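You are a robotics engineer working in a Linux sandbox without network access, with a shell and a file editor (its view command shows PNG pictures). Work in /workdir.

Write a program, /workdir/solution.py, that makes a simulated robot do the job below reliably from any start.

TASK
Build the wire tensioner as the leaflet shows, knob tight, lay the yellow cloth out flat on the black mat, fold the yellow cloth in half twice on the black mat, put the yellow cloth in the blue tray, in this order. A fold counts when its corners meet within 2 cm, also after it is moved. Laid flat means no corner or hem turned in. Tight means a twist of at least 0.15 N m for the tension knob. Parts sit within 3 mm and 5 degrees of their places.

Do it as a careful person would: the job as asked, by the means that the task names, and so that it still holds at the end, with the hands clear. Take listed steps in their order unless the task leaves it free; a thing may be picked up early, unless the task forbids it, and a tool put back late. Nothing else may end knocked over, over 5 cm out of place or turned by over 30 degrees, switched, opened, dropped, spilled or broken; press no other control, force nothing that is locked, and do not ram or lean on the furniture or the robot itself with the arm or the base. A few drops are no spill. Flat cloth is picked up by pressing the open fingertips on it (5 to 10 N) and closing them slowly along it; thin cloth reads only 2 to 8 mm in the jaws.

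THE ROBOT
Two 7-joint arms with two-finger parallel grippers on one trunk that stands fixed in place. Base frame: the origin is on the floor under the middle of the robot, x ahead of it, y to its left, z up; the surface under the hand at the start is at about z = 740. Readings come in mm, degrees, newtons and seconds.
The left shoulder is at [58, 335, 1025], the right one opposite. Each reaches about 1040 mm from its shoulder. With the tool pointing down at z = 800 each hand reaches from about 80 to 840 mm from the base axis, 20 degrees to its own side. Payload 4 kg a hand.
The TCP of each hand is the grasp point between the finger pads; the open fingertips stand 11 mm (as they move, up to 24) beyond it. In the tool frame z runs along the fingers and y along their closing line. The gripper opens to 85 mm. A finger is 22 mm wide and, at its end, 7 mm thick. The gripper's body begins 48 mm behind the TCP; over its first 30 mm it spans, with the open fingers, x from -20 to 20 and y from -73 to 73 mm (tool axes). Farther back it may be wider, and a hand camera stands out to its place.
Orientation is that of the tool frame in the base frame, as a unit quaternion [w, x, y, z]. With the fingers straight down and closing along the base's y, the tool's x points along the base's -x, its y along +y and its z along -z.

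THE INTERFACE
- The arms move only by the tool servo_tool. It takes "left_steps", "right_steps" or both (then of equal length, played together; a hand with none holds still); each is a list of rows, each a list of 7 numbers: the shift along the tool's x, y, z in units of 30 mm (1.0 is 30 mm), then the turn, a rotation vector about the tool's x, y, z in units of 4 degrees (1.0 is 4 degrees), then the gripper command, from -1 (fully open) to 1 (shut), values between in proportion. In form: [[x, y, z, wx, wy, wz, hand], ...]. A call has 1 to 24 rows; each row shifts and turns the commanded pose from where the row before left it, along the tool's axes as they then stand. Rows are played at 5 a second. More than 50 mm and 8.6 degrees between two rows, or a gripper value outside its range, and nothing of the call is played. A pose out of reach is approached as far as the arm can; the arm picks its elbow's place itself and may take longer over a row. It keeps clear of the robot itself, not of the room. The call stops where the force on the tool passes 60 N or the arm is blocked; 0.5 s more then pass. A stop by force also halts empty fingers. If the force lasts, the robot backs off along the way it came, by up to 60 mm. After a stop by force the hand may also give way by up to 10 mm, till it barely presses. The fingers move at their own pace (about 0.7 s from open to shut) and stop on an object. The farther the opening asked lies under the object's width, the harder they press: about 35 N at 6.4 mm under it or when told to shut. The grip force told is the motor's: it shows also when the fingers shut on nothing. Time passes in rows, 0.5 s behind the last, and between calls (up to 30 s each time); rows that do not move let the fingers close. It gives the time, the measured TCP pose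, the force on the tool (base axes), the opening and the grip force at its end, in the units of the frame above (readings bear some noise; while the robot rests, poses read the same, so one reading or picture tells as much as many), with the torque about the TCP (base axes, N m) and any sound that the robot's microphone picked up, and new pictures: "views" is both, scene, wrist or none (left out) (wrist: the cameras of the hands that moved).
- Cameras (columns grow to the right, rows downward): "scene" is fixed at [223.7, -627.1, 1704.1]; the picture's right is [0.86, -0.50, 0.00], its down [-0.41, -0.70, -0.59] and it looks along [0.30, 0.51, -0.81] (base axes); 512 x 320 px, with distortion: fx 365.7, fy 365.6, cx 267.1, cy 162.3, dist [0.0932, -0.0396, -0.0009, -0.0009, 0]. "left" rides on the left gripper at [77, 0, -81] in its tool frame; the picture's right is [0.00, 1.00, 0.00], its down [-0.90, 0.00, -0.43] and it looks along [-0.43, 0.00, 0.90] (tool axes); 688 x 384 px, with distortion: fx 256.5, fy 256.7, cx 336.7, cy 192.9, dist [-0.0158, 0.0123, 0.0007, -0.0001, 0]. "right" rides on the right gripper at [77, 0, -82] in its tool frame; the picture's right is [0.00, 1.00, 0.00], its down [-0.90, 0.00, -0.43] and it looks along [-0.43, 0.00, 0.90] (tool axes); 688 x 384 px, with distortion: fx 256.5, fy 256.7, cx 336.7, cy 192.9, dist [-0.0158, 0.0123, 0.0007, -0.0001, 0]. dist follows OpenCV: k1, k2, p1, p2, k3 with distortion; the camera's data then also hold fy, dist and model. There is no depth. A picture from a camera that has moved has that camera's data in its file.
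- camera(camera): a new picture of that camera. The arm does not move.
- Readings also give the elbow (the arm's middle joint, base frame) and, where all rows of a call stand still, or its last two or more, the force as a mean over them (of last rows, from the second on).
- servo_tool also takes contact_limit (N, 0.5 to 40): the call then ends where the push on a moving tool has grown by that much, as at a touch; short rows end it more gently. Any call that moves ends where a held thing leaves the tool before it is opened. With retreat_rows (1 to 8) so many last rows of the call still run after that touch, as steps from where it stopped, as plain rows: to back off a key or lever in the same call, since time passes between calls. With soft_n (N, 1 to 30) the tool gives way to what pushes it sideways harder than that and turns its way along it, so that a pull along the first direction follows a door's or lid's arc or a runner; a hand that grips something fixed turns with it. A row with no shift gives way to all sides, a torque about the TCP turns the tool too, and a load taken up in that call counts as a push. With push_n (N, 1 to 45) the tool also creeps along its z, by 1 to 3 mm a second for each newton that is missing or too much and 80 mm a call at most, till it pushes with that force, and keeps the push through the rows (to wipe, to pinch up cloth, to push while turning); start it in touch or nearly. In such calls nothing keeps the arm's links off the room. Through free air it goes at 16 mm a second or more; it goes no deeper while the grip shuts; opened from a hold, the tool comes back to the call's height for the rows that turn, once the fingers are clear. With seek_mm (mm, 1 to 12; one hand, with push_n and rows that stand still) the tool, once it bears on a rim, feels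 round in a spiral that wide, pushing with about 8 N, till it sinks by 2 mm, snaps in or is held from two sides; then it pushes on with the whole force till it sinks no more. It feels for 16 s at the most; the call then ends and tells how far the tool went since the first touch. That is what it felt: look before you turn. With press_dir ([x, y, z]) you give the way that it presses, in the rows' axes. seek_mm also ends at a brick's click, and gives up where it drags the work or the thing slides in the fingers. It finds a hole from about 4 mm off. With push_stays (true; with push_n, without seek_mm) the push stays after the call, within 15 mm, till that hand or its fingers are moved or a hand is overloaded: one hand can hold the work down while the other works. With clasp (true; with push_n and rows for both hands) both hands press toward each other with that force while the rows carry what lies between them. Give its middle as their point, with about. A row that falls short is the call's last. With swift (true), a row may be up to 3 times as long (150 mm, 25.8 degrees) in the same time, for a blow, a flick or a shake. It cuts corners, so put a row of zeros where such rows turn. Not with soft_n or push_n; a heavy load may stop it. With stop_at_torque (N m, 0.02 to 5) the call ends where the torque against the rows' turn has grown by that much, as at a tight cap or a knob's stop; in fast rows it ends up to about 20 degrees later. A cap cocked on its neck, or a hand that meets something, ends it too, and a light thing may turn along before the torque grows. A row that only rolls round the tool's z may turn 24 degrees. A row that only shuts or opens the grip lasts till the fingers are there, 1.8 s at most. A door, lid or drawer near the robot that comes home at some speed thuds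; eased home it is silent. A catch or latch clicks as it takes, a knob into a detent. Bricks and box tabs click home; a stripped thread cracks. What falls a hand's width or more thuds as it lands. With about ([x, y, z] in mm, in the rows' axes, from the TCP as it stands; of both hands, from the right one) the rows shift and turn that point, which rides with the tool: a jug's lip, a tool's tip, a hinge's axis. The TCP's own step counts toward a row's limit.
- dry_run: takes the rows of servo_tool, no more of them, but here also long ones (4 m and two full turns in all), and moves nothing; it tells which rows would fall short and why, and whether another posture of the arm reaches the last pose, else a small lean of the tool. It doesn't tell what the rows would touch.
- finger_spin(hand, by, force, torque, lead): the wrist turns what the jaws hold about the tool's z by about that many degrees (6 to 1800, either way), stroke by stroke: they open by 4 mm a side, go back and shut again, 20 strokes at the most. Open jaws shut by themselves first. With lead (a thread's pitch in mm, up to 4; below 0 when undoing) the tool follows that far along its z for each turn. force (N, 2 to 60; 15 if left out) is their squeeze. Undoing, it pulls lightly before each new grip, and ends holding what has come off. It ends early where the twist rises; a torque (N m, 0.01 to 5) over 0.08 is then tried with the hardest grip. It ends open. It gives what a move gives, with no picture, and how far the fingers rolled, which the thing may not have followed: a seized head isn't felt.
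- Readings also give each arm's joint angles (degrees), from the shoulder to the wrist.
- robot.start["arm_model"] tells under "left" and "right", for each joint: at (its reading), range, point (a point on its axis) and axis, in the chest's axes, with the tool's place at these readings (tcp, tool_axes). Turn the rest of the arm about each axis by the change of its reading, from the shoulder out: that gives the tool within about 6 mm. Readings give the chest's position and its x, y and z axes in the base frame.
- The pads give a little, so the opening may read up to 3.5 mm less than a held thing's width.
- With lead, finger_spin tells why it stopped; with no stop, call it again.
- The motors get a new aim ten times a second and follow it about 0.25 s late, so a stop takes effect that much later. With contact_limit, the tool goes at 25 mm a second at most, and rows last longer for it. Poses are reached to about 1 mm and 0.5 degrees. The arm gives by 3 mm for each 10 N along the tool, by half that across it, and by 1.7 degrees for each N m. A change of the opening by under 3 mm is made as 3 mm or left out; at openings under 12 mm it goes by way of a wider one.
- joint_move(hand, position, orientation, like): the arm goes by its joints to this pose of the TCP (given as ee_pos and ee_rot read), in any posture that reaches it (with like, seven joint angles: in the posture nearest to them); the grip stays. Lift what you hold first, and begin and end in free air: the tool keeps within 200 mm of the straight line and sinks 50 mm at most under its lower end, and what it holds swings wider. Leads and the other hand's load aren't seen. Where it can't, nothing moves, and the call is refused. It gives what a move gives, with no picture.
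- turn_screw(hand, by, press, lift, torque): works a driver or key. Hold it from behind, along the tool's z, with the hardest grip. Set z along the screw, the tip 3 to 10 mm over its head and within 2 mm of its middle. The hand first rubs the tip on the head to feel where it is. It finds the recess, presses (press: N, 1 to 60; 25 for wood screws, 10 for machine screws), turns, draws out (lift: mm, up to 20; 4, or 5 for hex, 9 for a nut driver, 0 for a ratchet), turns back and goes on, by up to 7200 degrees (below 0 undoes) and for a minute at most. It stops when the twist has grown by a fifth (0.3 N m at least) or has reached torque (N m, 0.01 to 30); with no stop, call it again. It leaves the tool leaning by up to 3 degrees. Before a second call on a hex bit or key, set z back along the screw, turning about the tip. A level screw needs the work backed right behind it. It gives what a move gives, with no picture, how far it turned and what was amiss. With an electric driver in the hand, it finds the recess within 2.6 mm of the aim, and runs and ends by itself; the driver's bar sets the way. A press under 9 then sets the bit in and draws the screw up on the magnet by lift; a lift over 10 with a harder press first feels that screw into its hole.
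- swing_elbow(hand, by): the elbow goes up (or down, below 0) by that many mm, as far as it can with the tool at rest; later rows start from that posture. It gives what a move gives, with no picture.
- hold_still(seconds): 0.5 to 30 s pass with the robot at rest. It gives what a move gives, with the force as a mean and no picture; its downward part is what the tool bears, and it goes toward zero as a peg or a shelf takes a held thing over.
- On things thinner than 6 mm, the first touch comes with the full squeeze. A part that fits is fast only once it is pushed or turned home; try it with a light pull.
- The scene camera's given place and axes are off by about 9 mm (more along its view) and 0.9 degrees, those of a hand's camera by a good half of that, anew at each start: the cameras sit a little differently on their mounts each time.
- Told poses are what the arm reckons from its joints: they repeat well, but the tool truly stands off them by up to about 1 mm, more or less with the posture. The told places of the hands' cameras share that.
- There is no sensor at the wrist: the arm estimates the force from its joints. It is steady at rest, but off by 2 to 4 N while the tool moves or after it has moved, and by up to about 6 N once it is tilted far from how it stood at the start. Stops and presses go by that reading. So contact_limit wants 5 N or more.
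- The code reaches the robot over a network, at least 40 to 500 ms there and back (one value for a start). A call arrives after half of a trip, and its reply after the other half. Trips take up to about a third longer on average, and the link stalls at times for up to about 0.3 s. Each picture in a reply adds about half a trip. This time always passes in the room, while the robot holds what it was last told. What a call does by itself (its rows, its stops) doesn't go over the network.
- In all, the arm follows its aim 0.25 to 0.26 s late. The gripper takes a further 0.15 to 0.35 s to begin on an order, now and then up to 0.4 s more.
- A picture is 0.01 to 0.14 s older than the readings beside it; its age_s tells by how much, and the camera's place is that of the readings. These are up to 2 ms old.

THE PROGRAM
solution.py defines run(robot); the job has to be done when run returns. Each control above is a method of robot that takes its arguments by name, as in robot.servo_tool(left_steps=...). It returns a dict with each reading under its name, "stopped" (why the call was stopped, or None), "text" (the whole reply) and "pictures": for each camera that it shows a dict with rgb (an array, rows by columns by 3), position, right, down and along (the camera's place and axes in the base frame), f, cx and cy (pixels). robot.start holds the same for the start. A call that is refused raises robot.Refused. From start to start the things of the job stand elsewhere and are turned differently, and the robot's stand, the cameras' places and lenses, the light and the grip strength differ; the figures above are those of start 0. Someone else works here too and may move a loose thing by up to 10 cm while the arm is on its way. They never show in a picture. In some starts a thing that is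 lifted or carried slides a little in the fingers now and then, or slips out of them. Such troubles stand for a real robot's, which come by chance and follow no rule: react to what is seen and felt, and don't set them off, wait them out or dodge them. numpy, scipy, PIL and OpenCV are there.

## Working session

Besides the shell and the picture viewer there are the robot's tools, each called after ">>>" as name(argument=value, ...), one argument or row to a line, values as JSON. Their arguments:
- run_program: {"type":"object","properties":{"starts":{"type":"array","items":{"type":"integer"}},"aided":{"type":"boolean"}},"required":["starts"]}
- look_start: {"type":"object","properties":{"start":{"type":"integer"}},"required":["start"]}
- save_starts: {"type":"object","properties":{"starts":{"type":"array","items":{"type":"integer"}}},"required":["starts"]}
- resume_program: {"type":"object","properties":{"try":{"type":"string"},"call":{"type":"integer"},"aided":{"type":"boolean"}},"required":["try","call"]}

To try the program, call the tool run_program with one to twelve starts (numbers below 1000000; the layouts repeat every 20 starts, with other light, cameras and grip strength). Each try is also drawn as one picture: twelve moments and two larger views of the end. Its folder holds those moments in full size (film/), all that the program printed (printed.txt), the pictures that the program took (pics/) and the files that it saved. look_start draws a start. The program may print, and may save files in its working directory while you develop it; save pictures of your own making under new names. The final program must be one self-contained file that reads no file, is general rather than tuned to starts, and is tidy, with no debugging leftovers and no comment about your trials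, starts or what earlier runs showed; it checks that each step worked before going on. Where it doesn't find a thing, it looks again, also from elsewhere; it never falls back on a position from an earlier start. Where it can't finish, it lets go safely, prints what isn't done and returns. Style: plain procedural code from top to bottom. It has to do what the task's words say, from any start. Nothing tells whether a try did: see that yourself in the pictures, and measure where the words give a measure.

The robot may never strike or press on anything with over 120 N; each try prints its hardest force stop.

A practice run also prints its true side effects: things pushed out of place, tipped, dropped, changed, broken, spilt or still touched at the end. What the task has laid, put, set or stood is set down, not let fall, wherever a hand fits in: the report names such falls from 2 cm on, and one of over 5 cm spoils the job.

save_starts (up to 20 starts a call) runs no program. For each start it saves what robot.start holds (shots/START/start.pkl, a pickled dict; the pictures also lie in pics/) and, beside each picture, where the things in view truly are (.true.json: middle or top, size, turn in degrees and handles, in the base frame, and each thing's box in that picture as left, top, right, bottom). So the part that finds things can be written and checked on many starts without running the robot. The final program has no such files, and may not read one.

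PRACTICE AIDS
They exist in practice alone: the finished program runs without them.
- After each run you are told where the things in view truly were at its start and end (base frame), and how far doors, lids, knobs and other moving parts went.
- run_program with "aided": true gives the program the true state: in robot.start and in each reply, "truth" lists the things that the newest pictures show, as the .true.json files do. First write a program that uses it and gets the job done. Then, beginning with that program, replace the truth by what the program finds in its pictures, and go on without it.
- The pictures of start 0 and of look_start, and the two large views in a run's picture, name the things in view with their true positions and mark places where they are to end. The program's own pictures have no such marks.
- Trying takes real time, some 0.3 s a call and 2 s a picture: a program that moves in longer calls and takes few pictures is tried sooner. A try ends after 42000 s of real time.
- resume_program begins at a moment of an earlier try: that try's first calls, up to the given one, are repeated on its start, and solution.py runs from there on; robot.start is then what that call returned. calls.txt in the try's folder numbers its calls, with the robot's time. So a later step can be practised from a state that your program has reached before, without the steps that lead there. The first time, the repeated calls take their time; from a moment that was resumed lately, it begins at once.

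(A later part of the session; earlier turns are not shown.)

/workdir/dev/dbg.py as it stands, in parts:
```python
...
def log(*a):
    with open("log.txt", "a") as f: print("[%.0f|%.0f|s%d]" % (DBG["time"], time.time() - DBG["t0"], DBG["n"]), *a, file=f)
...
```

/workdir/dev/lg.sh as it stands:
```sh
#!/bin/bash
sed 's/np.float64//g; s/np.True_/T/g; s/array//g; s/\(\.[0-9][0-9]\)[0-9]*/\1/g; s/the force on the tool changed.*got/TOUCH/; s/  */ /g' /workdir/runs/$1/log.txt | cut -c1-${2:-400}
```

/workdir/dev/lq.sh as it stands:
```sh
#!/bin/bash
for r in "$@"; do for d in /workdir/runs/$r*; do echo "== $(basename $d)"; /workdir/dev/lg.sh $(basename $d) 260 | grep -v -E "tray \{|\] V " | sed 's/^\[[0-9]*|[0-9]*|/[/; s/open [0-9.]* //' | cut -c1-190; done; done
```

```bash
cd /workdir/dev; sed -n '/^def drape(/,/^def pair_poses/p' p6*.py; ./lg.sh 101_start77 200 | grep -v "corner [0-9]" | tail -70
```

```text
def drape(hand, yaw, length):
    """Let the cloth hang from one hand and trail it out over the mat, so that its lowest corner ends up showing."""
    end, way = drape_line(hand)
    run = min(length + 110, 500)
    here = arm[hand]["pose"]
    lifted = [tip_pose(hand, here, 150, here[3]), tip_pose(hand, (here[:2] + end - run * way) / 2, length, (here[3] + yaw) / 2)]
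    lifted = [pose for pose in lifted if pose[2] > here[2]]
    stations = [(run, length), (run - 45, length - 25), (45, 45), (0, 6)]
    carry([{hand: pose} for pose in lifted + [tip_pose(hand, end - back * way, height, yaw) for back, height in stations]], 35)
    world["last held"] = [end]
    set_jaws({hand: 50})


def heap_in(picture, centre, half):
    """The outline of the heap of cloth in this picture, or None."""
    outline = cloth_in([picture], centre, half, 20)
    return outline if outline is not None and area_of(outline) > 6000 else None


def note_rims(picture):
    """Add the pale or blue things that stand beside the mat to those that the fingers keep off."""
    rgb, valid, origin = top_view(picture, world["mat"]["middle"] + (120, 220), 320, world["table"] + 35, 3.0)
    points = origin + 3.0 * np.argwhere(valid & (rgb[..., 2] > 0.75 * rgb[..., 0] + 10))
    on_table = on_level(picture, project(picture, with_z(points, world["table"] + 35)), world["table"])
    world["rims"] = np.vstack([world["rims"], points[within_rectangle(on_table, world["mat"]) < -8]])


def find_heap():
    """Look over the table for the cloth. Returns the hand on its side, and its outline."""
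    for hand, y in (("left", 340), ("left", 120), ("left", 540), ("right", -150), ("right", -400)):
        xy = np.array([min(world["mat"]["middle"][0], 540), world["mat"]["middle"][1] + y])
        arm[hand]["grip"] = -1.0
        park(HANDS[hand == "left"])
        travel(hand, viewing_pose(xy, world["table"] + 440, 90 * SIDE[hand], 10), over_stud(), step=48, within=15)
        picture = shoot(hand)
        note_rims(picture)
        heap = heap_in(picture, xy + (80, 0), 400)
        if heap is not None:
            return hand, heap
    raise Trouble("the yellow cloth was not found")


def corner_pinch(hand, heap, inset):
    """Look from straight above at the heap's near corner on the mat's side. Returns a pinch on it, or None."""
    which = 0 if hand == "left" else 3
    for _ in range(4):
        corner = corners_of(heap)[which]
        yaw = wrist_yaws(hand, corner, bearing(heap.mean(0) - corner) + 90 * SIDE[hand], 360.0) or [180 * SIDE[hand]]
        travel(hand, viewing_pose(corner, world["table"] + 270, yaw[0], 15), over_stud(), step=48, within=15)
        heap = heap_in(shoot(hand), corner, 300)
        if heap is None:
            return None
        corners = corners_of(heap)
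        if distance(corners[which], corner) < 20:
            inward = unit(corners[which - 2] - corners[which])
            pinch = pinch_from(corners[which] + inset * inward, inward, gap=38)
            return dict(pinch, yaw=yaw[0] + wrap(pinch["line"] + 90 - yaw[0], 180))
    return None


def fetch_cloth():
    """Pinch the heap by a corner and tow it out over the mat, so that the hems beside that corner come to lie straight."""
    for attempt in range(8):
        hand, heap = find_heap()
        pinch = corner_pinch(hand, heap, 20 + 7 * attempt)
        if pinch is None:
            continue
        if pinch_up({hand: pinch}, 60):
            start = pinch["at"]
            end = np.array([min(world["mat"]["middle"][0] + 20, 560), world["mat"]["middle"][1] - 150 * SIDE[hand]])
            turn = wrap(bearing(start - end) - pinch["line"])
            stations = ((0, 60), (0.12, 130), (0.55, 130), (0.9, 40), (1, 6))
            if carry([{hand: tip_pose(hand, start + share * (end - start), height, pinch["yaw"] + min(2 * share, 1) * turn)}
                      for share, height in stations], 25):
                set_jaws({hand: 50})
                return
        let_go()
    raise Trouble("the yellow cloth could not be picked up")


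def cloth_middle(depth, width, way):
    """Where the middle of a cloth this deep and wide should lie: on the mat, with room ahead of the hem that is held."""
    mat = world["mat"]
    play = np.maximum((mat["sides"] - (depth, width)) / 2 - 16, 0)
    wanted = (min(mat["middle"][0] + way * (150 - depth / 2), 560), max(mat["middle"][1] + 15, 30))
    return np.clip(wanted, mat["middle"] - play, mat["middle"] + play)


def plan_spread(pinches, inward, depth, ridges=False):
    """Share two pinches out between the hands, so that the cloth, which lies inward of them, can be laid along x; or None.

    With ridges, the pinches gather the cloth along the direction in which it is laid."""
    for first, second in sorted((pinches, pinches[::-1]), key=lambda pair: -pair[0]["at"][1]):
        turn = wrap(90 - bearing(first["at"] - second["at"]))
        way = -np.sign(heading(bearing(inward) + turn)[0])
        middle = cloth_middle(depth, LONG_SIDE + SHORT_SIDE - depth, way) if depth >= SHORT_SIDE else cloth_middle(360, 400, 0)
        fitted = {hand: fit_hand(hand, pinch, turn, middle + (way * (depth / 2 - 30), 150 * SIDE[hand]))
                  for hand, pinch in zip(HANDS, (first, second))}
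        if abs(turn) < 115 and all(fitted.values()):
            return {"pinches": fitted, "turn": turn, "way": way, "middle": middle, "depth": depth, "ridges": ridges}
    return None


def pair_poses(middle, half, turn, height, yaws, level=False, lean=(0.0, 0.0)):
[840|1574|s98] lean [586, -110, 743] [[5, 8, 2], [-4, -22, 35], [-5, -23, 36]] tip [[25, 6, 26], [24, 5, 27]] max 47 open 0.26 top 792.0 gap [3.1, 34.8]
[842|1581|s99] opened [586, -111, 743] [[5, 8, 2], [9, 2, 25], [7, -5, 31]] tip [[38, 16, 14], [35, 8, 20]] max 32 open 0.28 top 776.0 gap [30.4, 34.8]
[852|1590|s101] FOLD2 [586, -111, 743] [[5, 8, 2], [15, 8, 3], [11, 4, 13]] tip [[126, 300, -256], [121, 297, -246]] max 17 open 0.29 top 766.0 gap [85.2, 84.8]
[863|1595|s103] folded? [ 0.6 -3.4 5.3 16.1] 1.14 3.4 True
[863|1595|s103] folded? [ 0.6 -177.4 5.3 -157.9] 0.55 3.4 True
[869|1600|s105] VIEW [[592, -118, 745], [586, -111, 743], [597, -114, 756], [602, -117, 746]] 0.29 766.0 [85.2, 84.8]
[869|1600|s105] choice 0.28 0 0.13 False None
[888|1632|s105] pinched [('left', 4.0, ([437., -1., 769., 147., -0., -0.]))]
[905|1677|s107] VIEW [[421, 86, 743], [495, -16, 743], [413, 100, 751], [415, 98, 743]] 0.28 783.0 [85.2, 84.8]
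[905|1677|s107] choice 0.28 0 0.11 False None
[921|1694|s107] pinched [('left', 2.4, ([511., 3., 767., 52., -0., 0.]))]
[940|1728|s109] VIEW [[441, 106, 743], [606, 157, 743], [369, 106, 744], [358, -154, 753]] 0.49 785.0 [85.2, 84.8]
[940|1729|s109] choice 0.47 0 0.47 True (False, 41, (1.0), 240, False)
[957|1763|s109] pinched [('left', 1.9, ([592., 133., 766., 61., -0., -0.])), ('right', 2.9, ([ 363., -133., 767., -109., -0., -0.]))]
[964|1785|s109] taut 174 190 190 [((-0.7), 1.9), ((0.8), 2.9)]
[964|1785|s109] span 407 240 240
[979|1823|s111] VIEW [[353, 44, 743], [581, 208, 749], [358, -17, 743], [574, -189, 743]] 0.51 781.0 [84.8, 85.2]
[979|1824|s111] choice 0.51 0 0.43 False (True, 57, (-1.0), 340.0, False)
[990|1836|s111] pinched [('left', 2.4, ([577., 181., 766., 70., -0., -0.])), ('right', 4.0, ([408., 69., 768., -61., 0., 0.]))]
[997|1859|s111] taut 101 108 171 [((-3.0), 2.4), ((3.0), 2.4)]
[997|1859|s111] span 284 340.0 340.0
[1012|1897|s113] VIEW [[285, -126, 743], [287, 151, 751], [549, 11, 746], [621, -86, 743]] 0.74 776.0 [84.8, 85.2]
[1012|1897|s113] choice 0.71 0 0.56 False (True, 83, (1.0), 300.0, True)
[1025|1909|s113] pinched [('left', 2.9, ([608., -30., 768., 187., -0., -0.])), ('right', 3.1, ([ 296., -68., 768., -184., 0., 0.]))]
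[1052|1965|s115] VIEW [[599, -140, 743], [303, -141, 743], [304, 190, 751], [593, 194, 743]] 0.99 752.0 [85.2, 85.2]
[1052|1965|s115] true open 0.99 top 10 short [4, 9, 11, 6]
[1052|1965|s115] flat? [2.8 5.9 9.1 7.5] True 8.3 0.96 [(2.7), (3.2), (3.1), (0.4)]
[1060|1970|s119] flat? [2.8 5.9 9.1 7.5] True 8.3 0.96 [(2.7), (3.2), (3.1), (0.4)]
[1060|1970|s119] FLAT
[1060|1970|s119] shear -1.5 4.0 0.3 open 0.99 top 10 short [4, 9, 11, 6]
[1077|1988|s121] VIEW [[601, -143, 743], [303, -141, 743], [300, 193, 748], [593, 194, 743]] 1.0 752.0 [85.2, 85.2]
[1077|1988|s121] shear -6.7 3.5 -5.3 open 1.00 top 10 short [2, 6, 7, 3]
[1077|1988|s121] flat? [1. 1.3 5.9 5.1] True 8.0 0.97 [(2.5), (3.0), (2.5), (2.4)]
[1092|2012|s121] pinched [('left', 2.9, ([446., 184., 768., 91., 0., -1.])), ('right', 2.9, ([ 453., -131., 768., -89., 0., -0.]))]
[1096|2023|s121] hang [[692, -117, 756], [685, -109, 758], [632, 217, 757], [639, 220, 756]] 0.1 905.0 [2.9, 2.9]
[1108|2047|s123] FOLD1 [594, -130, 743] [[5, 8, 2], [-15, -333, 5], [-20, -331, 0]] tip [[99, -19, -255], [95, -18, -260]] max 341 open 0.53 top 754.0 gap [84.8, 84.8]
[1120|2053|s125] folded? [1.1 2.4 1.1 3.8] 1.01 4.8 True
[1138|2071|s125] edge 3.6
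[1144|2088|s127] raised [595, -123, 743] [[4, 8, 2], [-43, -333, 10], [-47, -334, 4]] tip [[3, 106, -128], [-1, 104, -134]] max 346 open 0.45 top 865.0 gap [84.8, 2.4]
[1152|2109|s128] under [595, -123, 743] [[4, 8, 2], [-43, -333, 10], [-47, -334, 5]] tip [[51, -35, -14], [47, -36, -19]] max 346 open 0.45 top 865.0 gap [70.0, 2.4]
[1157|2123|s129] slid [595, -121, 743] [[5, 7, 2], [-34, -326, 18], [-36, -328, 13]] tip [[32, -34, 2], [30, -36, -3]] max 338 open 0.45 top 865.0 gap [30.0, 2.4]
[1160|2131|s130] shut [593, -110, 743] [[5, 6, 2], [-39, -307, 30], [-37, -310, 28]] tip [[29, -17, 21], [30, -20, 19]] max 320 open 0.44 top 862.0 gap [4.0, 2.4]
[1167|2159|s131] below [ 601.7 -136.8] [ 590.7 -117.8]
[1169|2168|s132] both [586, -112, 743] [[4, 8, 2], [-5, -51, 56], [-5, -52, 57]] tip [[26, 1, 29], [26, 0, 30]] max 82 open 0.25 top 804.0 gap [3.1, 2.4]
[1177|2194|s133] below [ 590.7 -117.8] [ 590.7 -118.8]
[1177|2194|s133] over [586, -112, 743] [[4, 8, 2], [-4, -51, 56], [-4, -53, 57]] tip [[26, 1, 29], [26, -1, 30]] max 82 open 0.25 top 804.0 gap [3.1, 35.2]
[1180|2203|s134] lean [586, -112, 743] [[4, 8, 1], [-4, -20, 38], [-5, -21, 39]] tip [[26, 7, 28], [25, 6, 29]] max 48 open 0.25 top 788.0 gap [3.1, 35.2]
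[1182|2210|s135] opened [586, -117, 743] [[4, 7, 2], [1, 4, 28], [-3, -25, 46]] tip [[30, 22, 16], [26, -7, 34]] max 54 open 0.25 top 789.0 gap [30.4, 35.2]
[1192|2220|s137] FOLD2 [586, -117, 743] [[4, 7, 2], [7, 16, 3], [6, 13, 10]] tip [[114, 315, -256], [113, 312, -249]] max 18 open 0.29 top 763.0 gap [85.2, 84.8]
[1203|2226|s139] folded? [-1.1 0.4 4.2 21.5] 1.12 6.0 True
[1210|2230|s140] tray {'middle': ([355.5, 356.1]), 'sides': ([240.6, 220.9]), 'yaw': 3.09}
[1214|2233|s141] edge [210. 15.] [72. 74. 73. 73. 74. 73. 66. 8. -0. -1. 0. -0. 1. -1.]
[1229|2257|s142] slid [190, 20, 734] [[5, 7, 3], [7, 17, 0], [5, 15, 10]] tip [[60, 51, -9], [59, 49, 1]] max 19 open 0.29 top 763.0 gap [50.4, 84.8]
[1233|2261|s143] over [192, 21, 731] [[5, 8, 0], [7, 16, -4], [7, 17, 8]] tip [[51, 46, -170], [51, 47, -158]] max 20 open 0.28 top 763.0 gap [85.2, 84.8]
[1233|2261|s143] corner [-34.4 5. ]
[1243|2266|s144] down [192, 21, 731] [[5, 8, 0], [7, 16, -4], [7, 17, 8]] tip [[19, 12, 2], [18, 14, 14]] max 20 open 0.28 top 763.0 gap [70.3, 84.8]
[1246|2270|s145] under [192, 22, 730] [[4, 8, 2], [8, 17, -1], [8, 17, 9]] tip [[59, 3, 4], [59, 3, 14]] max 20 open 0.28 top 763.0 gap [70.3, 84.8]
[1249|2277|s146] up [197, 33, 776] [[1, 5, 7], [3, 17, 13], [-2, 12, 16]] tip [[50, -1, 22], [45, -6, 25]] max 21 open 0.28 top 792.0 gap [70.3, 84.8]
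[1253|2288|s147] shut [196, 29, 770] [[4, 5, 3], [8, 18, 6], [6, 12, 7]] tip [[30, 7, 28], [28, 2, 29]] max 20 open 0.27 top 781.0 gap [4.0, 84.8]
[1260|2313|s148] tray again {'middle': ([356.4, 348.7]), 'sides': ([239.9, 234.5]), 'yaw': 3.01}
[1260|2313|s148] hang [410, 24, 1003] [[4, 5, 4], [8, 18, 7], [7, 11, 8]] tip [[30, 7, 28], [29, 1, 29]] max 20 open 0.13 top 1012.0 gap [4.0, 84.8]
[1270|2343|s149] laid [329, 296, 776] [[5, 5, 4], [13, 16, 7], [10, 10, 8]] tip [[27, 1, 31], [25, -6, 32]] max 22 open 0.26 top 787.0 gap [4.3, 84.8]
[1272|2353|s150] opened [327, 298, 778] [[4, 5, 5], [13, 17, 6], [6, 15, 12]] tip [[34, -1, 26], [27, -3, 32]] max 22 open 0.26 top 790.0 gap [24.0, 84.8]
[1276|2361|s151] off [327, 283, 745] [[4, 0, 1], [14, 13, 0], [8, 7, 6]] tip [[-3, -39, -16], [-9, -45, -10]] max 19 open 0.28 top 771.0 gap [24.0, 84.8]
[1283|2364|s152] tray {'middle': ([355.8, 355.8]), 'sides': ([240.7, 220.9]), 'yaw': 3.12}
[1283|2364|s152] TRAY [327, 283, 745] [[4, 0, 1], [14, 13, 0], [8, 7, 6]] tip [[147, 25, -269], [141, 20, -263]] max 19 open 0.28 top 771.0 gap [84.8, 84.8]
[1291|2369|s154] inside 11
[1291|2369|s154] folded? [ 7. -17.1 28.5 -24.8] 1.00 4.6 True
[1293|2370|s154] TROUBLE the cloth's corners did not stay together
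[1298|2373|s154] DONE ['fold the cloth twice', 'put the cloth in the tray']
```

```bash
cd /workdir/dev; cat > stg.py <<'E'
import sys,glob,re
for d in sorted(glob.glob('/workdir/runs/%s*'%sys.argv[1])):
    out=[]
    for l in open(d+'/log.txt'):
        m=re.match(r'\[(\d+)\|\d+\|s(\d+)\] (\w+) \[.*?\] (\[\[.*?\]\]) tip .* max (\d+) .* gap \[(.*?),',l)
        if not m: continue
        t,s,tag,lay,mx,g=m.groups()
        lay=lay.replace(', ',',').replace('],[',' ').strip('[]')
        if tag=='FOLD2': out.append('\n%s s%s '%(d[-2:],s))
        if tag in sys.argv[2].split(','): out.append('| %s %s =%s '%(tag[:4],lay,mx)+('g%s '%g if tag=='shut' else ''))
    print(''.join(out),end='')
E
python3 stg.py 101 FOLD2,up,hang,laid,TRAY
```

```text
76 s94 | FOLD 1,2,5 7,-10,3 11,-17,7 =22 | up 2,2,13 26,11,33 30,1,55 =63 | hang -1,13,15 33,20,29 34,13,45 =58 | laid -6,7,6 27,9,23 25,4,39 =47 | TRAY 6,5,0 27,7,16 31,-4,16 =36 
76 s157 | FOLD 4,7,2 1,9,3 0,10,4 =11 | up 3,9,9 3,10,11 3,10,13 =16 | hang 7,8,4 8,10,6 8,11,7 =15 | laid 7,7,4 8,8,6 9,9,7 =14 | TRAY 7,6,2 8,11,3 6,11,4 =14 
77 s101 | FOLD 5,8,2 15,8,3 11,4,13 =17 
77 s137 | FOLD 4,7,2 7,16,3 6,13,10 =18 | up 1,5,7 3,17,13 -2,12,16 =21 | hang 4,5,4 8,18,7 7,11,8 =20 | laid 5,5,4 13,16,7 10,10,8 =22 | TRAY 4,0,1 14,13,0 8,7,6 =19 
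78 s110 | FOLD 2,4,5 1,-4,4 6,-8,8 =13 | up 12,14,24 13,0,30 11,-2,38 =40 | hang 21,11,11 21,-2,21 22,-8,27 =36 | laid 22,7,13 18,-4,23 18,-10,30 =36 | TRAY 13,2,17 14,-11,15 18,-13,16 =27 
78 s176 | FOLD 2,-2,1 -4,18,9 -6,-6,8 =24 | up 3,-3,2 0,21,6 0,-3,2 =24 | hang 1,-3,4 3,23,1 -1,-4,4 =27 | laid 0,-3,3 8,22,0 -2,-3,4 =27 | TRAY -1,-6,3 6,18,0 -4,-1,4 =25 
79 s102 | FOLD 2,3,1 4,17,0 7,10,1 =18 | up -1,3,2 7,20,0 10,14,5 =21 | hang 1,2,1 10,19,-3 12,12,8 =21 | laid 1,3,1 15,15,-3 13,10,9 =21 | TRAY 0,4,2 10,20,0 14,13,0 =22 
81 s111 | FOLD 6,2,3 7,-7,22 1,-12,27 =30 | up 7,5,5 4,11,-1 22,13,34 =42 | hang 4,0,5 36,25,9 29,1,32 =45 | laid 4,-1,5 41,19,13 25,-4,34 =47 | TRAY 10,-8,0 21,12,0 17,-17,14 =32 
81 s174 | FOLD 2,5,1 4,2,2 6,2,3 =7 | up 1,7,8 6,6,13 6,10,16 =20 | hang 4,8,2 8,7,8 10,11,10 =18 | laid 5,7,2 9,6,8 12,9,10 =18 | TRAY 6,5,1 9,4,2 13,7,3 =15 
83 s108 | FOLD 3,10,4 -6,6,5 -4,3,6 =11 | up 1,9,12 -3,4,10 -3,1,12 =15 | hang 5,9,4 3,4,4 3,0,7 =11 | laid 8,8,5 4,3,5 3,0,8 =12 | TRAY 5,6,4 -1,0,6 -2,-4,8 =13 
84 s103 | FOLD 2,-9,1 -1,11,6 -6,-8,8 =21 | up 4,-8,-2 -2,11,8 -2,-7,-1 =23 | hang 0,-8,3 3,14,3 -2,-6,4 =22 | laid -1,-9,3 5,13,3 -3,-3,3 =23 | TRAY -8,-13,1 2,12,7 -8,-1,9 =28 
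84 s162 | FOLD 13,2,1 12,-3,3 12,-3,11 =17 | up 9,5,15 10,0,18 4,-2,26 =26 | hang 11,5,9 13,1,14 12,-2,17 =21 | laid 11,2,11 12,-1,15 10,-4,19 =22 | TRAY 12,0,1 13,-6,3 11,-10,7 =16 
85 s98 | FOLD 1,-3,1 -27,-18,49 -12,-10,38 =59 
86 s142 | FOLD 2,-1,2 6,-1,18 1,-10,18 =21 | up 0,-3,7 4,3,12 -1,-11,12 =17 | hang 2,-1,3 7,6,8 2,-12,9 =19 | laid 1,0,4 6,6,8 -2,-11,10 =19 | TRAY -1,-2,1 5,5,2 -3,-12,5 =18 
86 s199 | FOLD 0,1,2 2,7,0 -5,-4,9 =16 | up 4,1,3 -3,6,-5 -5,17,27 =34 | hang 7,3,7 -6,9,-10 2,16,0 =23 | laid 6,2,8 -4,10,-11 4,17,0 =23 | TRAY 4,0,2 6,25,0 -1,8,9 =26 
```

```bash
cd /workdir/dev; for n in 76 78 81 86 85; do echo == $n; ./lg.sh 101_start$n 200 | grep -E "\] (FOLD2|slid|over|down|under|up|shut|corner \[|edge \[|dip|no dip|!!)" | awk '/FOLD2/{p=1} p' | sed 's/open [0-9.]* //; s/^\[[0-9]*|[0-9]*|/[/' | head -12; done
```

```text
== 76
[s94] FOLD2 [597, -85, 743] [[1, 2, 5], [7, -10, 3], [11, -17, 7]] tip [[101, 270, -257], [104, 263, -253]] max 22 top 770.0 gap [85.2, 85.2]
[s98] edge [210.5 15. ] [58. 58. 59. 60. 62. 63. 36. 6. 4. 4. 6. 3. 2. 3.]
[s99] slid [181, 29, 711] [[4, 4, 4], [16, 1, 22], [19, -3, 32]] tip [[74, 29, -10], [77, 26, 0]] max 37 top 769.0 gap [50.8, 85.2]
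[s100] over [193, 31, 700] [[6, 7, 2], [18, 1, 13], [26, 2, 25]] tip [[62, 20, -183], [70, 21, -171]] max 36 top 769.0 gap [85.2, 85.2]
[s100] corner [-31.4 -3.8]
[s101] down [193, 31, 700] [[6, 7, 2], [18, 1, 13], [26, 2, 25]] tip [[12, 5, -12], [20, 6, 0]] max 36 top 769.0 gap [70.4, 85.2]
[s102] under [193, 36, 701] [[4, 6, 2], [11, 5, 12], [27, 2, 25]] tip [[35, -12, -12], [51, -15, 1]] max 37 top 769.0 gap [70.4, 85.2]
[s103] up [194, 47, 731] [[2, 2, 13], [26, 11, 33], [30, 1, 55]] tip [[49, -7, -2], [52, -17, 20]] max 63 top 786.0 gap [70.4, 85.2]
[s104] shut [207, 45, 728] [[9, 13, 19], [43, 21, 33], [44, 13, 49]] tip [[34, 9, 12], [35, 1, 28]] max 67 top 778.0 gap [4.4, 85.2]
[s127] !! stopped in row 4 (right hand): the held thing left the tool; the commanded pose is now the measured one
[s129] !! stopped in row 4 (right hand): the held thing left the tool; the commanded pose is now the measured one
[s148] under [595, -111, 743] [[3, 8, 2], [-51, -330, 8], [-51, -334, 9]] tip [[50, -33, -16], [49, -37, -15]] max 347 top 866.0 gap [70.4, 2.4]
== 78
[s110] FOLD2 [597, 14, 743] [[2, 4, 5], [1, -4, 4], [6, -8, 8]] tip [[47, 264, -255], [52, 260, -251]] max 13 top 787.0 gap [84.7, 85.1]
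[s114] edge [261. 50.] [63. 64. 65. 63. 61. 63. 36. 4. 5. 5. 7. 6. 3. 2.]
[s115] slid [232, 59, 717] [[6, 6, 4], [8, 1, 27], [12, 0, 32]] tip [[73, 24, 0], [77, 23, 5]] max 34 top 769.0 gap [50.7, 85.1]
[s116] over [237, 58, 712] [[7, 9, 4], [11, 5, 20], [16, 4, 27]] tip [[66, 23, -165], [70, 22, -158]] max 32 top 775.0 gap [85.1, 85.1]
[s116] corner [-35.4 -1.8]
[s117] down [237, 58, 712] [[7, 9, 4], [11, 5, 20], [16, 4, 27]] tip [[17, 9, 6], [22, 8, 13]] max 32 top 775.0 gap [70.3, 85.1]
[s118] under [238, 67, 713] [[17, 11, 14], [19, 2, 20], [24, 0, 27]] tip [[51, -16, 8], [56, -18, 15]] max 36 top 776.0 gap [70.3, 85.1]
[s119] up [241, 76, 756] [[12, 14, 24], [13, 0, 30], [11, -2, 38]] tip [[44, -19, 19], [42, -21, 27]] max 40 top 794.0 gap [70.3, 85.1]
[s120] shut [241, 75, 754] [[21, 11, 11], [20, -1, 21], [22, -8, 27]] tip [[27, -4, 26], [29, -10, 32]] max 36 top 781.0 gap [5.2, 85.1]
[s167] under [595, -26, 743] [[4, 0, 8], [-40, -339, 7], [-43, -336, 7]] tip [[47, -39, -17], [44, -36, -17]] max 341 top 865.0 gap [70.3, 2.2]
[s168] slid [595, -24, 743] [[4, -1, 8], [-28, -335, 18], [-31, -329, 15]] tip [[31, -38, 0], [29, -32, -3]] max 337 top 865.0 gap [30.0, 2.2]
[s169] shut [594, -13, 743] [[3, -2, 8], [-35, -315, 30], [-37, -312, 25]] tip [[26, -19, 21], [24, -17, 16]] max 318 top 862.0 gap [3.7, 2.2]
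== 81
[s111] FOLD2 [595, -53, 743] [[6, 2, 3], [7, -7, 22], [1, -12, 27]] tip [[84, 293, -237], [78, 288, -232]] max 30 top 770.0 gap [85.1, 84.8]
[s115] edge [210. 50.] [53. 54. 54. 54. 53. 55. 39. 6. 3. 1. 1. 2. 1. -0.]
[s116] slid [184, 62, 717] [[4, 2, 0], [6, 5, 2], [3, 9, 35]] tip [[59, 42, -23], [55, 46, 10]] max 36 top 768.0 gap [50.9, 84.8]
[s117] over [193, 62, 710] [[4, 3, 1], [0, 8, -14], [9, 9, 17]] tip [[42, 33, -200], [52, 35, -169]] max 32 top 768.0 gap [85.1, 84.8]
[s117] corner [-28.5 9.3]
[s118] down [193, 62, 710] [[4, 3, 1], [0, 8, -14], [9, 9, 17]] tip [[8, 3, -28], [18, 5, 3]] max 32 top 768.0 gap [70.4, 84.8]
[s119] under [198, 81, 710] [[5, 8, 2], [-1, 18, -12], [24, 12, 19]] tip [[28, 0, -27], [53, -6, 4]] max 41 top 768.0 gap [70.4, 84.8]
[s120] up [196, 91, 750] [[7, 5, 5], [4, 11, -1], [22, 13, 34]] tip [[32, -4, -17], [49, -3, 18]] max 42 top 784.0 gap [70.4, 84.8]
[s121] shut [195, 88, 750] [[6, 1, 5], [36, 29, 11], [30, 1, 32]] tip [[39, 24, 13], [33, -4, 34]] max 47 top 782.0 gap [5.1, 84.8]
[s148] over [[587, -111, 759], [298, -98, 744], [300, 229, 743], [516, 143, 759]] 0.94 759.0 [1.6, 84.8]
[s148] over [[516, -41, 756], [309, -111, 745], [310, 225, 743], [604, 200, 743]] 0.91 774.0 [45.1, 1.6]
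[s165] under [595, -79, 743] [[1, 5, 2], [-31, -328, 9], [-32, -340, 8]] tip [[50, -24, -15], [50, -36, -16]] max 347 top 865.0 gap [70.4, 2.9]
== 86
[s142] FOLD2 [588, -49, 743] [[2, -1, 2], [6, -1, 18], [1, -10, 18]] tip [[2, 318, -242], [-3, 309, -242]] max 21 top 768.0 gap [85.1, 84.9]
[s146] edge [310. 50.] [60. 62. 61. 61. 62. 61. 61. 35. 14. 13. 13. 14. 8. 8.]
[s147] slid [278, 53, 734] [[2, 0, 3], [6, 4, 11], [1, -8, 13]] tip [[66, 47, 2], [62, 35, 4]] max 15 top 767.0 gap [50.4, 84.9]
[s148] over [282, 54, 724] [[3, 1, 4], [8, 7, 9], [4, -4, 16]] tip [[60, 43, -163], [56, 32, -156]] max 17 top 767.0 gap [85.1, 84.9]
[s148] corner [-35.4 1.1]
[s149] down [282, 54, 724] [[3, 1, 4], [8, 7, 9], [4, -4, 16]] tip [[20, 13, 9], [17, 2, 16]] max 17 top 767.0 gap [70.4, 84.9]
[s150] under [282, 60, 725] [[6, 1, 4], [11, 6, 6], [9, -6, 17]] tip [[58, 0, 6], [57, -12, 17]] max 20 top 767.0 gap [70.4, 84.9]
[s151] up [284, 66, 775] [[0, -3, 7], [4, 3, 12], [-1, -11, 12]] tip [[53, -5, 19], [48, -19, 19]] max 17 top 787.0 gap [70.4, 84.9]
[s152] shut [284, 62, 769] [[2, -1, 3], [6, 6, 8], [1, -12, 9]] tip [[30, 7, 29], [24, -11, 30]] max 19 top 781.0 gap [3.9, 84.9]
[s190] under [599, -47, 743] [[-1, 0, 3], [-1, -340, 10], [-5, -337, 10]] tip [[52, -39, -14], [48, -36, -14]] max 340 top 862.0 gap [70.4, 2.8]
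[s191] slid [599, -46, 743] [[-1, 0, 3], [9, -333, 19], [4, -330, 18]] tip [[33, -34, 2], [28, -31, 1]] max 334 top 862.0 gap [29.9, 2.8]
[s192] shut [597, -29, 743] [[-1, 0, 3], [1, -311, 28], [-2, -308, 23]] tip [[29, -18, 20], [26, -15, 15]] max 313 top 862.0 gap [3.2, 2.8]
== 85
[s98] FOLD2 [592, -132, 743] [[1, -3, 1], [-27, -18, 49], [-12, -10, 38]] tip [[52, 305, -211], [67, 314, -222]] max 59 top 794.0 gap [85.0, 85.0]
[s102] edge [210. 14.] [68. 69. 69. 69. 71. 69. 71. 32. 12. 8. 9. 9. 9. 9.]
[s103] slid [181, 11, 717] [[0, -2, 4], [-29, -23, 60], [-16, -29, 51]] tip [[39, 11, 34], [53, 4, 25]] max 70 top 781.0 gap [49.1, 85.0]
[s104] over [184, 11, 712] [[1, -1, 4], [-21, -47, 56], [-3, -44, 47]] tip [[39, -18, -128], [57, -16, -137]] max 76 top 772.0 gap [85.0, 85.0]
[s104] corner [-19.8 -5.5]
[s105] slid [192, 15, 692] [[4, 7, 7], [-15, -21, 72], [4, -14, 60]] tip [[42, 7, 21], [61, 15, 9]] max 77 top 772.0 gap [50.7, 85.0]
[s106] over [189, 16, 690] [[2, -2, 4], [-13, -21, 78], [5, -23, 67]] tip [[39, 7, -128], [57, 5, -139]] max 82 top 772.0 gap [85.0, 85.0]
[s106] corner [-18.6 1.4]
[s107] slid [198, 11, 675] [[1, 1, 3], [-2, 9, 79], [12, -1, 73]] tip [[56, 35, 11], [70, 25, 5]] max 80 top 770.0 gap [49.5, 85.0]
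[s108] over [213, 13, 658] [[0, 2, -1], [-24, 23, -23], [-5, 17, -12]] tip [[22, 32, -263], [41, 26, -252]] max 40 top 769.0 gap [85.0, 85.0]
[s108] corner [-10.7 6.9]
[s110] !! stopped in row 6 (left hand): the held thing left the tool; the commanded pose is now the measured one
```

```bash
cd /workdir/dev; cat > stg2.py <<'E'
import sys,glob,re,numpy as np
def records(runs):
    R=[]
    for run in runs:
      for d in sorted(glob.glob('/workdir/runs/%s*'%run)):
        cur=None
        for l in open(d+'/log.txt'):
            m=re.match(r'\[(\d+)\|\d+\|s(\d+)\] (\w+) (\[.*?\]) (\[\[.*?\]\]) tip (\[\[.*?\]\]) max (\d+) .* top (\S+) gap \[(.*?),',l)
            b=re.match(r'\S+ below \[(.*?)\] \[(.*?)\]',l)
            if b and cur is not None: cur['below']=np.array(b.group(2).split(),float)
            if not m: continue
            t,s,tag,c,lay,tip,mx,top,g=m.groups()
            if tag=='FOLD1': cur={'run':d.split('/')[-1]}; R.append(cur)
            if cur is None: continue
            if 'FOLD2' in cur and tag not in('TRAY',): tag='e'+tag
            cur[tag]=dict(s=int(s),c=np.array(eval(c)),lay=np.vstack([[0,0,0],eval(lay)]),tip=np.array(eval(tip)),mx=int(mx),g=float(g),top=float(top))
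    return R
if __name__=='__main__':
  for r in records(sys.argv[1:]):
    if 'FOLD2' not in r or 'over' not in r: continue
    f=r['FOLD2']; off=f['lay'][2:].mean(0)-f['lay'][:2].mean(0)
    print(r['run'][:3],r['run'][-2:],'F1',r['FOLD1']['lay'][1],r['FOLD1']['lay'][2]-r['FOLD1']['lay'][3],'grip',r['over']['tip'].tolist(),'g',r['over']['g'],'lean',r['lean']['lay'][2:].mean(0)-r['lean']['lay'][:2].mean(0),'mv',f['c'][:2]-r['over']['c'][:2],'off',off,f['mx'])
E
python3 stg2.py 076 101 | sed 's/  */ /g; s/\[ /[/g; s/, /,/g'
```

```text
076 67 F1 [6 5 1] [4 1 4] grip [[25,0,30],[25,-1,27]] g 3.1 lean [-10.5 -22.5 35.5] mv [2 4] off [2. 1.5 7.5] 20
076 69 F1 [-7 -8 0] [-6 -1 -2] grip [[25,0,25],[25,1,22]] g 2.9 lean [-8. -25.5 34. ] mv [1 0] off [5.5 -4.5 4.5] 13
076 71 F1 [4 3 2] [1 -2 3] grip [[27,0,26],[25,-1,22]] g 2.9 lean [-6.5 -33.5 32. ] mv [0 -8] off [-6. -0.5 14. ] 34
076 71 F1 [-1 1 14] [21 -18 4] grip [[27,0,26],[26,-1,19]] g 2.9 lean [-5.5 -33. 24.5] mv [-7 -20] off [-9.5 -17.5 36. ] 52
076 72 F1 [1 -8 1] [4 0 2] grip [[22,1,28],[20,-1,25]] g 3.2 lean [-12. -26. 37.] mv [0 -1] off [-3.5 2. 5.5] 14
076 73 F1 [2 -2 3] [-2 9 6] grip [[23,1,18],[23,0,25]] g 2.4 lean [-9. -32.5 31.5] mv [0 -6] off [8.5 -13.5 2.5] 22
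076 73 F1 [3 7 4] [5 5 3] grip [[25,1,19],[25,0,26]] g 2.8 lean [-6.5 -26. 28.5] mv [0 1] off [6.5 -12. 2. ] 18
076 74 F1 [3 -5 3] [2 -5 2] grip [[25,0,29],[24,-1,22]] g 2.9 lean [-9. -27.5 37. ] mv [1 0] off [2.5 1.5 3.5] 17
101 76 F1 [1 1 4] [0 5 5] grip [[29,4,17],[30,0,21]] g 2.7 lean [-2. -27. 24.] mv [-2 1] off [8.5 -14.5 2.5] 22
101 76 F1 [2 8 2] [4 3 1] grip [[25,2,23],[25,0,28]] g 2.7 lean [-8. -19.5 31. ] mv [0 7] off [-1.5 6. 2.5] 11
101 77 F1 [5 9 2] [5 1 3] grip [[25,1,26],[25,0,27]] g 3.1 lean [-7. -26.5 34.5] mv [1 0] off [10.5 2. 7. ] 17
101 77 F1 [5 8 2] [5 -2 5] grip [[26,1,29],[26,-1,30]] g 3.1 lean [-6.5 -24.5 38. ] mv [0 -5] off [4.5 11. 5.5] 18
101 78 F1 [3 2 5] [2 5 1] grip [[23,1,20],[25,-1,25]] g 3.3 lean [-9.5 -24.5 29. ] mv [0 0] off [2.5 -8. 3.5] 13
101 78 F1 [4 1 9] [4 -3 2] grip [[25,0,28],[24,-1,24]] g 3.0 lean [-10.5 -30. 35. ] mv [2 -3] off [-6. 7. 8.] 24
101 79 F1 [1 4 3] [2 5 2] grip [[21,0,20],[25,-1,25]] g 3.2 lean [-9. -29.5 30. ] mv [-1 -3] off [4.5 12. 0. ] 18
101 81 F1 [4 3 2] [0 -3 2] grip [[26,1,29],[26,0,21]] g 3.2 lean [-5.5 -30. 32. ] mv [0 -2] off [1. -10.5 23. ] 30
101 81 F1 [1 6 2] [4 8 1] grip [[17,1,20],[20,1,27]] g 2.9 lean [-13.5 -28.5 31.5] mv [-1 -3] off [4. -0.5 2. ] 7
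101 83 F1 [3 10 7] [4 3 1] grip [[19,1,19],[18,0,29]] g 2.7 lean [-15.5 -22. 28.5] mv [1 2] off [-6.5 -0.5 3.5] 11
101 84 F1 [3 -9 2] [5 -6 1] grip [[26,1,30],[24,-1,19]] g 2.7 lean [-9.5 -25. 36.5] mv [1 0] off [-4.5 6. 6.5] 21
101 84 F1 [14 2 3] [5 2 6] grip [[26,1,22],[26,0,24]] g 2.7 lean [-2.5 -26. 31. ] mv [1 2] off [5.5 -4. 6.5] 17
101 85 F1 [2 2 2] [1 5 1] grip [[9,0,31],[28,0,24]] g 3.1 lean [-13.5 -28. 36. ] mv [-1 0] off [-20. -12.5 43. ] 59
101 86 F1 [2 0 2] [4 -4 2] grip [[27,1,28],[21,0,25]] g 2.8 lean [1.5 -34.5 35. ] mv [-9 -6] off [2.5 -5. 17. ] 21
101 86 F1 [-1 0 4] [6 0 2] grip [[27,1,26],[25,-1,22]] g 2.8 lean [-4. -33. 32.5] mv [-3 -4] off [-1.5 1. 3.5] 16
```

```bash
cd /workdir/dev; cat zs.py; cat off.py; ls /workdir/runs/101_start81 | grep -E "FOLD|TRAY" | grep png; mkdir -p old/ctx15; cp p*.py cl.py dbg.py old/ctx15/
```

```text
# zs.py RUN[,RUN] cols half zoom names...: pictures cropped round the true corners
exec(open('/workdir/dev/off.py').read())
ims=[]; H=int(sys.argv[3]); Z=float(sys.argv[4])
for run in sys.argv[1].split(','):
  for f in sorted(glob.glob(f'/workdir/runs/{run}*/s[0-9]*.png')):
    if any(o in os.path.basename(f) for o in sys.argv[5:]):
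        p=load(f,True)
        if 'yellow cloth' not in p['truth']: continue
        c=np.array(p['truth']['yellow cloth'][0]['own_corners']); q=project(p,c); m=np.median(q,0).astype(int)
        im=bgr(cv2.resize(cv2.getRectSubPix(p['rgb'],(2*H,2*H),tuple(map(float,np.clip(m,0,(687,383))))),None,fx=Z,fy=Z,interpolation=cv2.INTER_CUBIC))
        for k in q: cv2.circle(im,tuple(int(v) for v in (k-np.clip(m,0,(687,383))+H)*Z),2,(255,0,255),-1)
        cv2.putText(im,f.split('runs/')[1].replace('_start',' ')[:-4],(3,14),0,0.45,(0,255,255),1); ims.append(im)
mont(ims,'/workdir/tmp/m.png',int(sys.argv[2]))
# offline helpers: exec(open('/workdir/dev/off.py').read())
import glob, pickle, os, sys, time
sys.path.insert(0,'/workdir/dev')
for _f in sorted(glob.glob('/workdir/dev/p[0-9]*.py')): exec(compile(open(_f).read(),_f,'exec'))
from mont import mont
np.set_printoptions(precision=2, suppress=True, linewidth=200)
def log(*a): print(*a)
def load(f, state=False):
    f=f[:-4]; d=pickle.load(open(f+'.pkl','rb')); p=d['pic']; p['rgb']=np.ascontiguousarray(cv2.imread(f+'.png')[...,::-1]); p['truth']=d['truth']; p['file']=f
    if state: arm.update(d['arm']); world.update(d['world'])
    return p
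def pics(run, pat, state=False): return [load(f,state) for f in sorted(glob.glob(f'/workdir/runs/{run}/s[0-9]*{pat}*.png'))]
def bgr(a): return np.ascontiguousarray(np.clip(a,0,255).astype(np.uint8)[...,::-1])
import json
def start_pic(i,h='right'):
    s=pickle.load(open(f'/workdir/shots/{i}/start.pkl','rb')); p=dict(s['pictures'][h]); p.update(hand=h,gap=85.,file=f'shots/{i}')
    T={}
    for x in json.load(open(f'/workdir/shots/{i}/pics/000_{h}.true.json'))['things']: T.setdefault(x['name'],[]).append(x)
    p['truth']=T; return p
def calib(r):
    for h in HANDS: arm[h]['mount']=np.zeros(6)
    world['mat']=find_mat(pics(r,'wide'))
    for h in HANDS: arm[h]['mount']=fit_mount(pics(r,h[0]+'_cal')+pics(r,h[0]+'_wide'))[0]
def fused(P, z=742.5, half=290, scale=1.0):
    c=world['mat']['middle']; out=0; tot=0
    for p in P:
        rgb,v,o=top_view(p,c,half,z,scale); g=o+scale*np.moveaxis(np.indices(v.shape),0,-1)
        w=v*np.exp(-np.linalg.norm(g-p['position'][:2],axis=-1)/3).astype(np.float64); out=out+rgb*w[...,None]; tot=tot+w
    im=bgr(out/(tot[...,None]+1e-300))
    T=[p['truth']['yellow cloth'][0] for p in P if 'yellow cloth' in p['truth']]
    if T:
        for i,k in enumerate(T[-1]['own_corners']):
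            q=((np.array(k[:2])-o)/scale)[::-1].round().astype(int); cv2.circle(im,tuple(map(int,q)),4,(255,0,255),1); cv2.putText(im,str(i),(int(q[0])+5,int(q[1])),0,0.45,(255,255,0),1)
        cv2.putText(im,P[0]['file'].split('runs/')[1][:16]+' %.2f'%T[-1]['lies_open'],(3,14),0,0.5,(0,255,255),1)
    return im,o
s098_l_FOLD1_d0.png
s099_l_FOLD1_d0.png
s112_l_FOLD2_d0.png
s113_l_FOLD2_d1.png
s127_l_TRAY_d0.png
s128_l_TRAY_d1.png
s161_l_FOLD1_d0.png
s162_l_FOLD1_d0.png
s175_l_FOLD2_d0.png
s176_l_FOLD2_d1.png
s190_l_TRAY_d0.png
s191_l_TRAY_d1.png
```

```bash
cd /workdir/dev; python3 zs.py 101 5 48 3.2 FOLD2_d1; cp ../tmp/m.png ../tmp/m1.png; python3 zs.py 101 5 48 3.2 TRAY_d1
```

```text
(no output)
```

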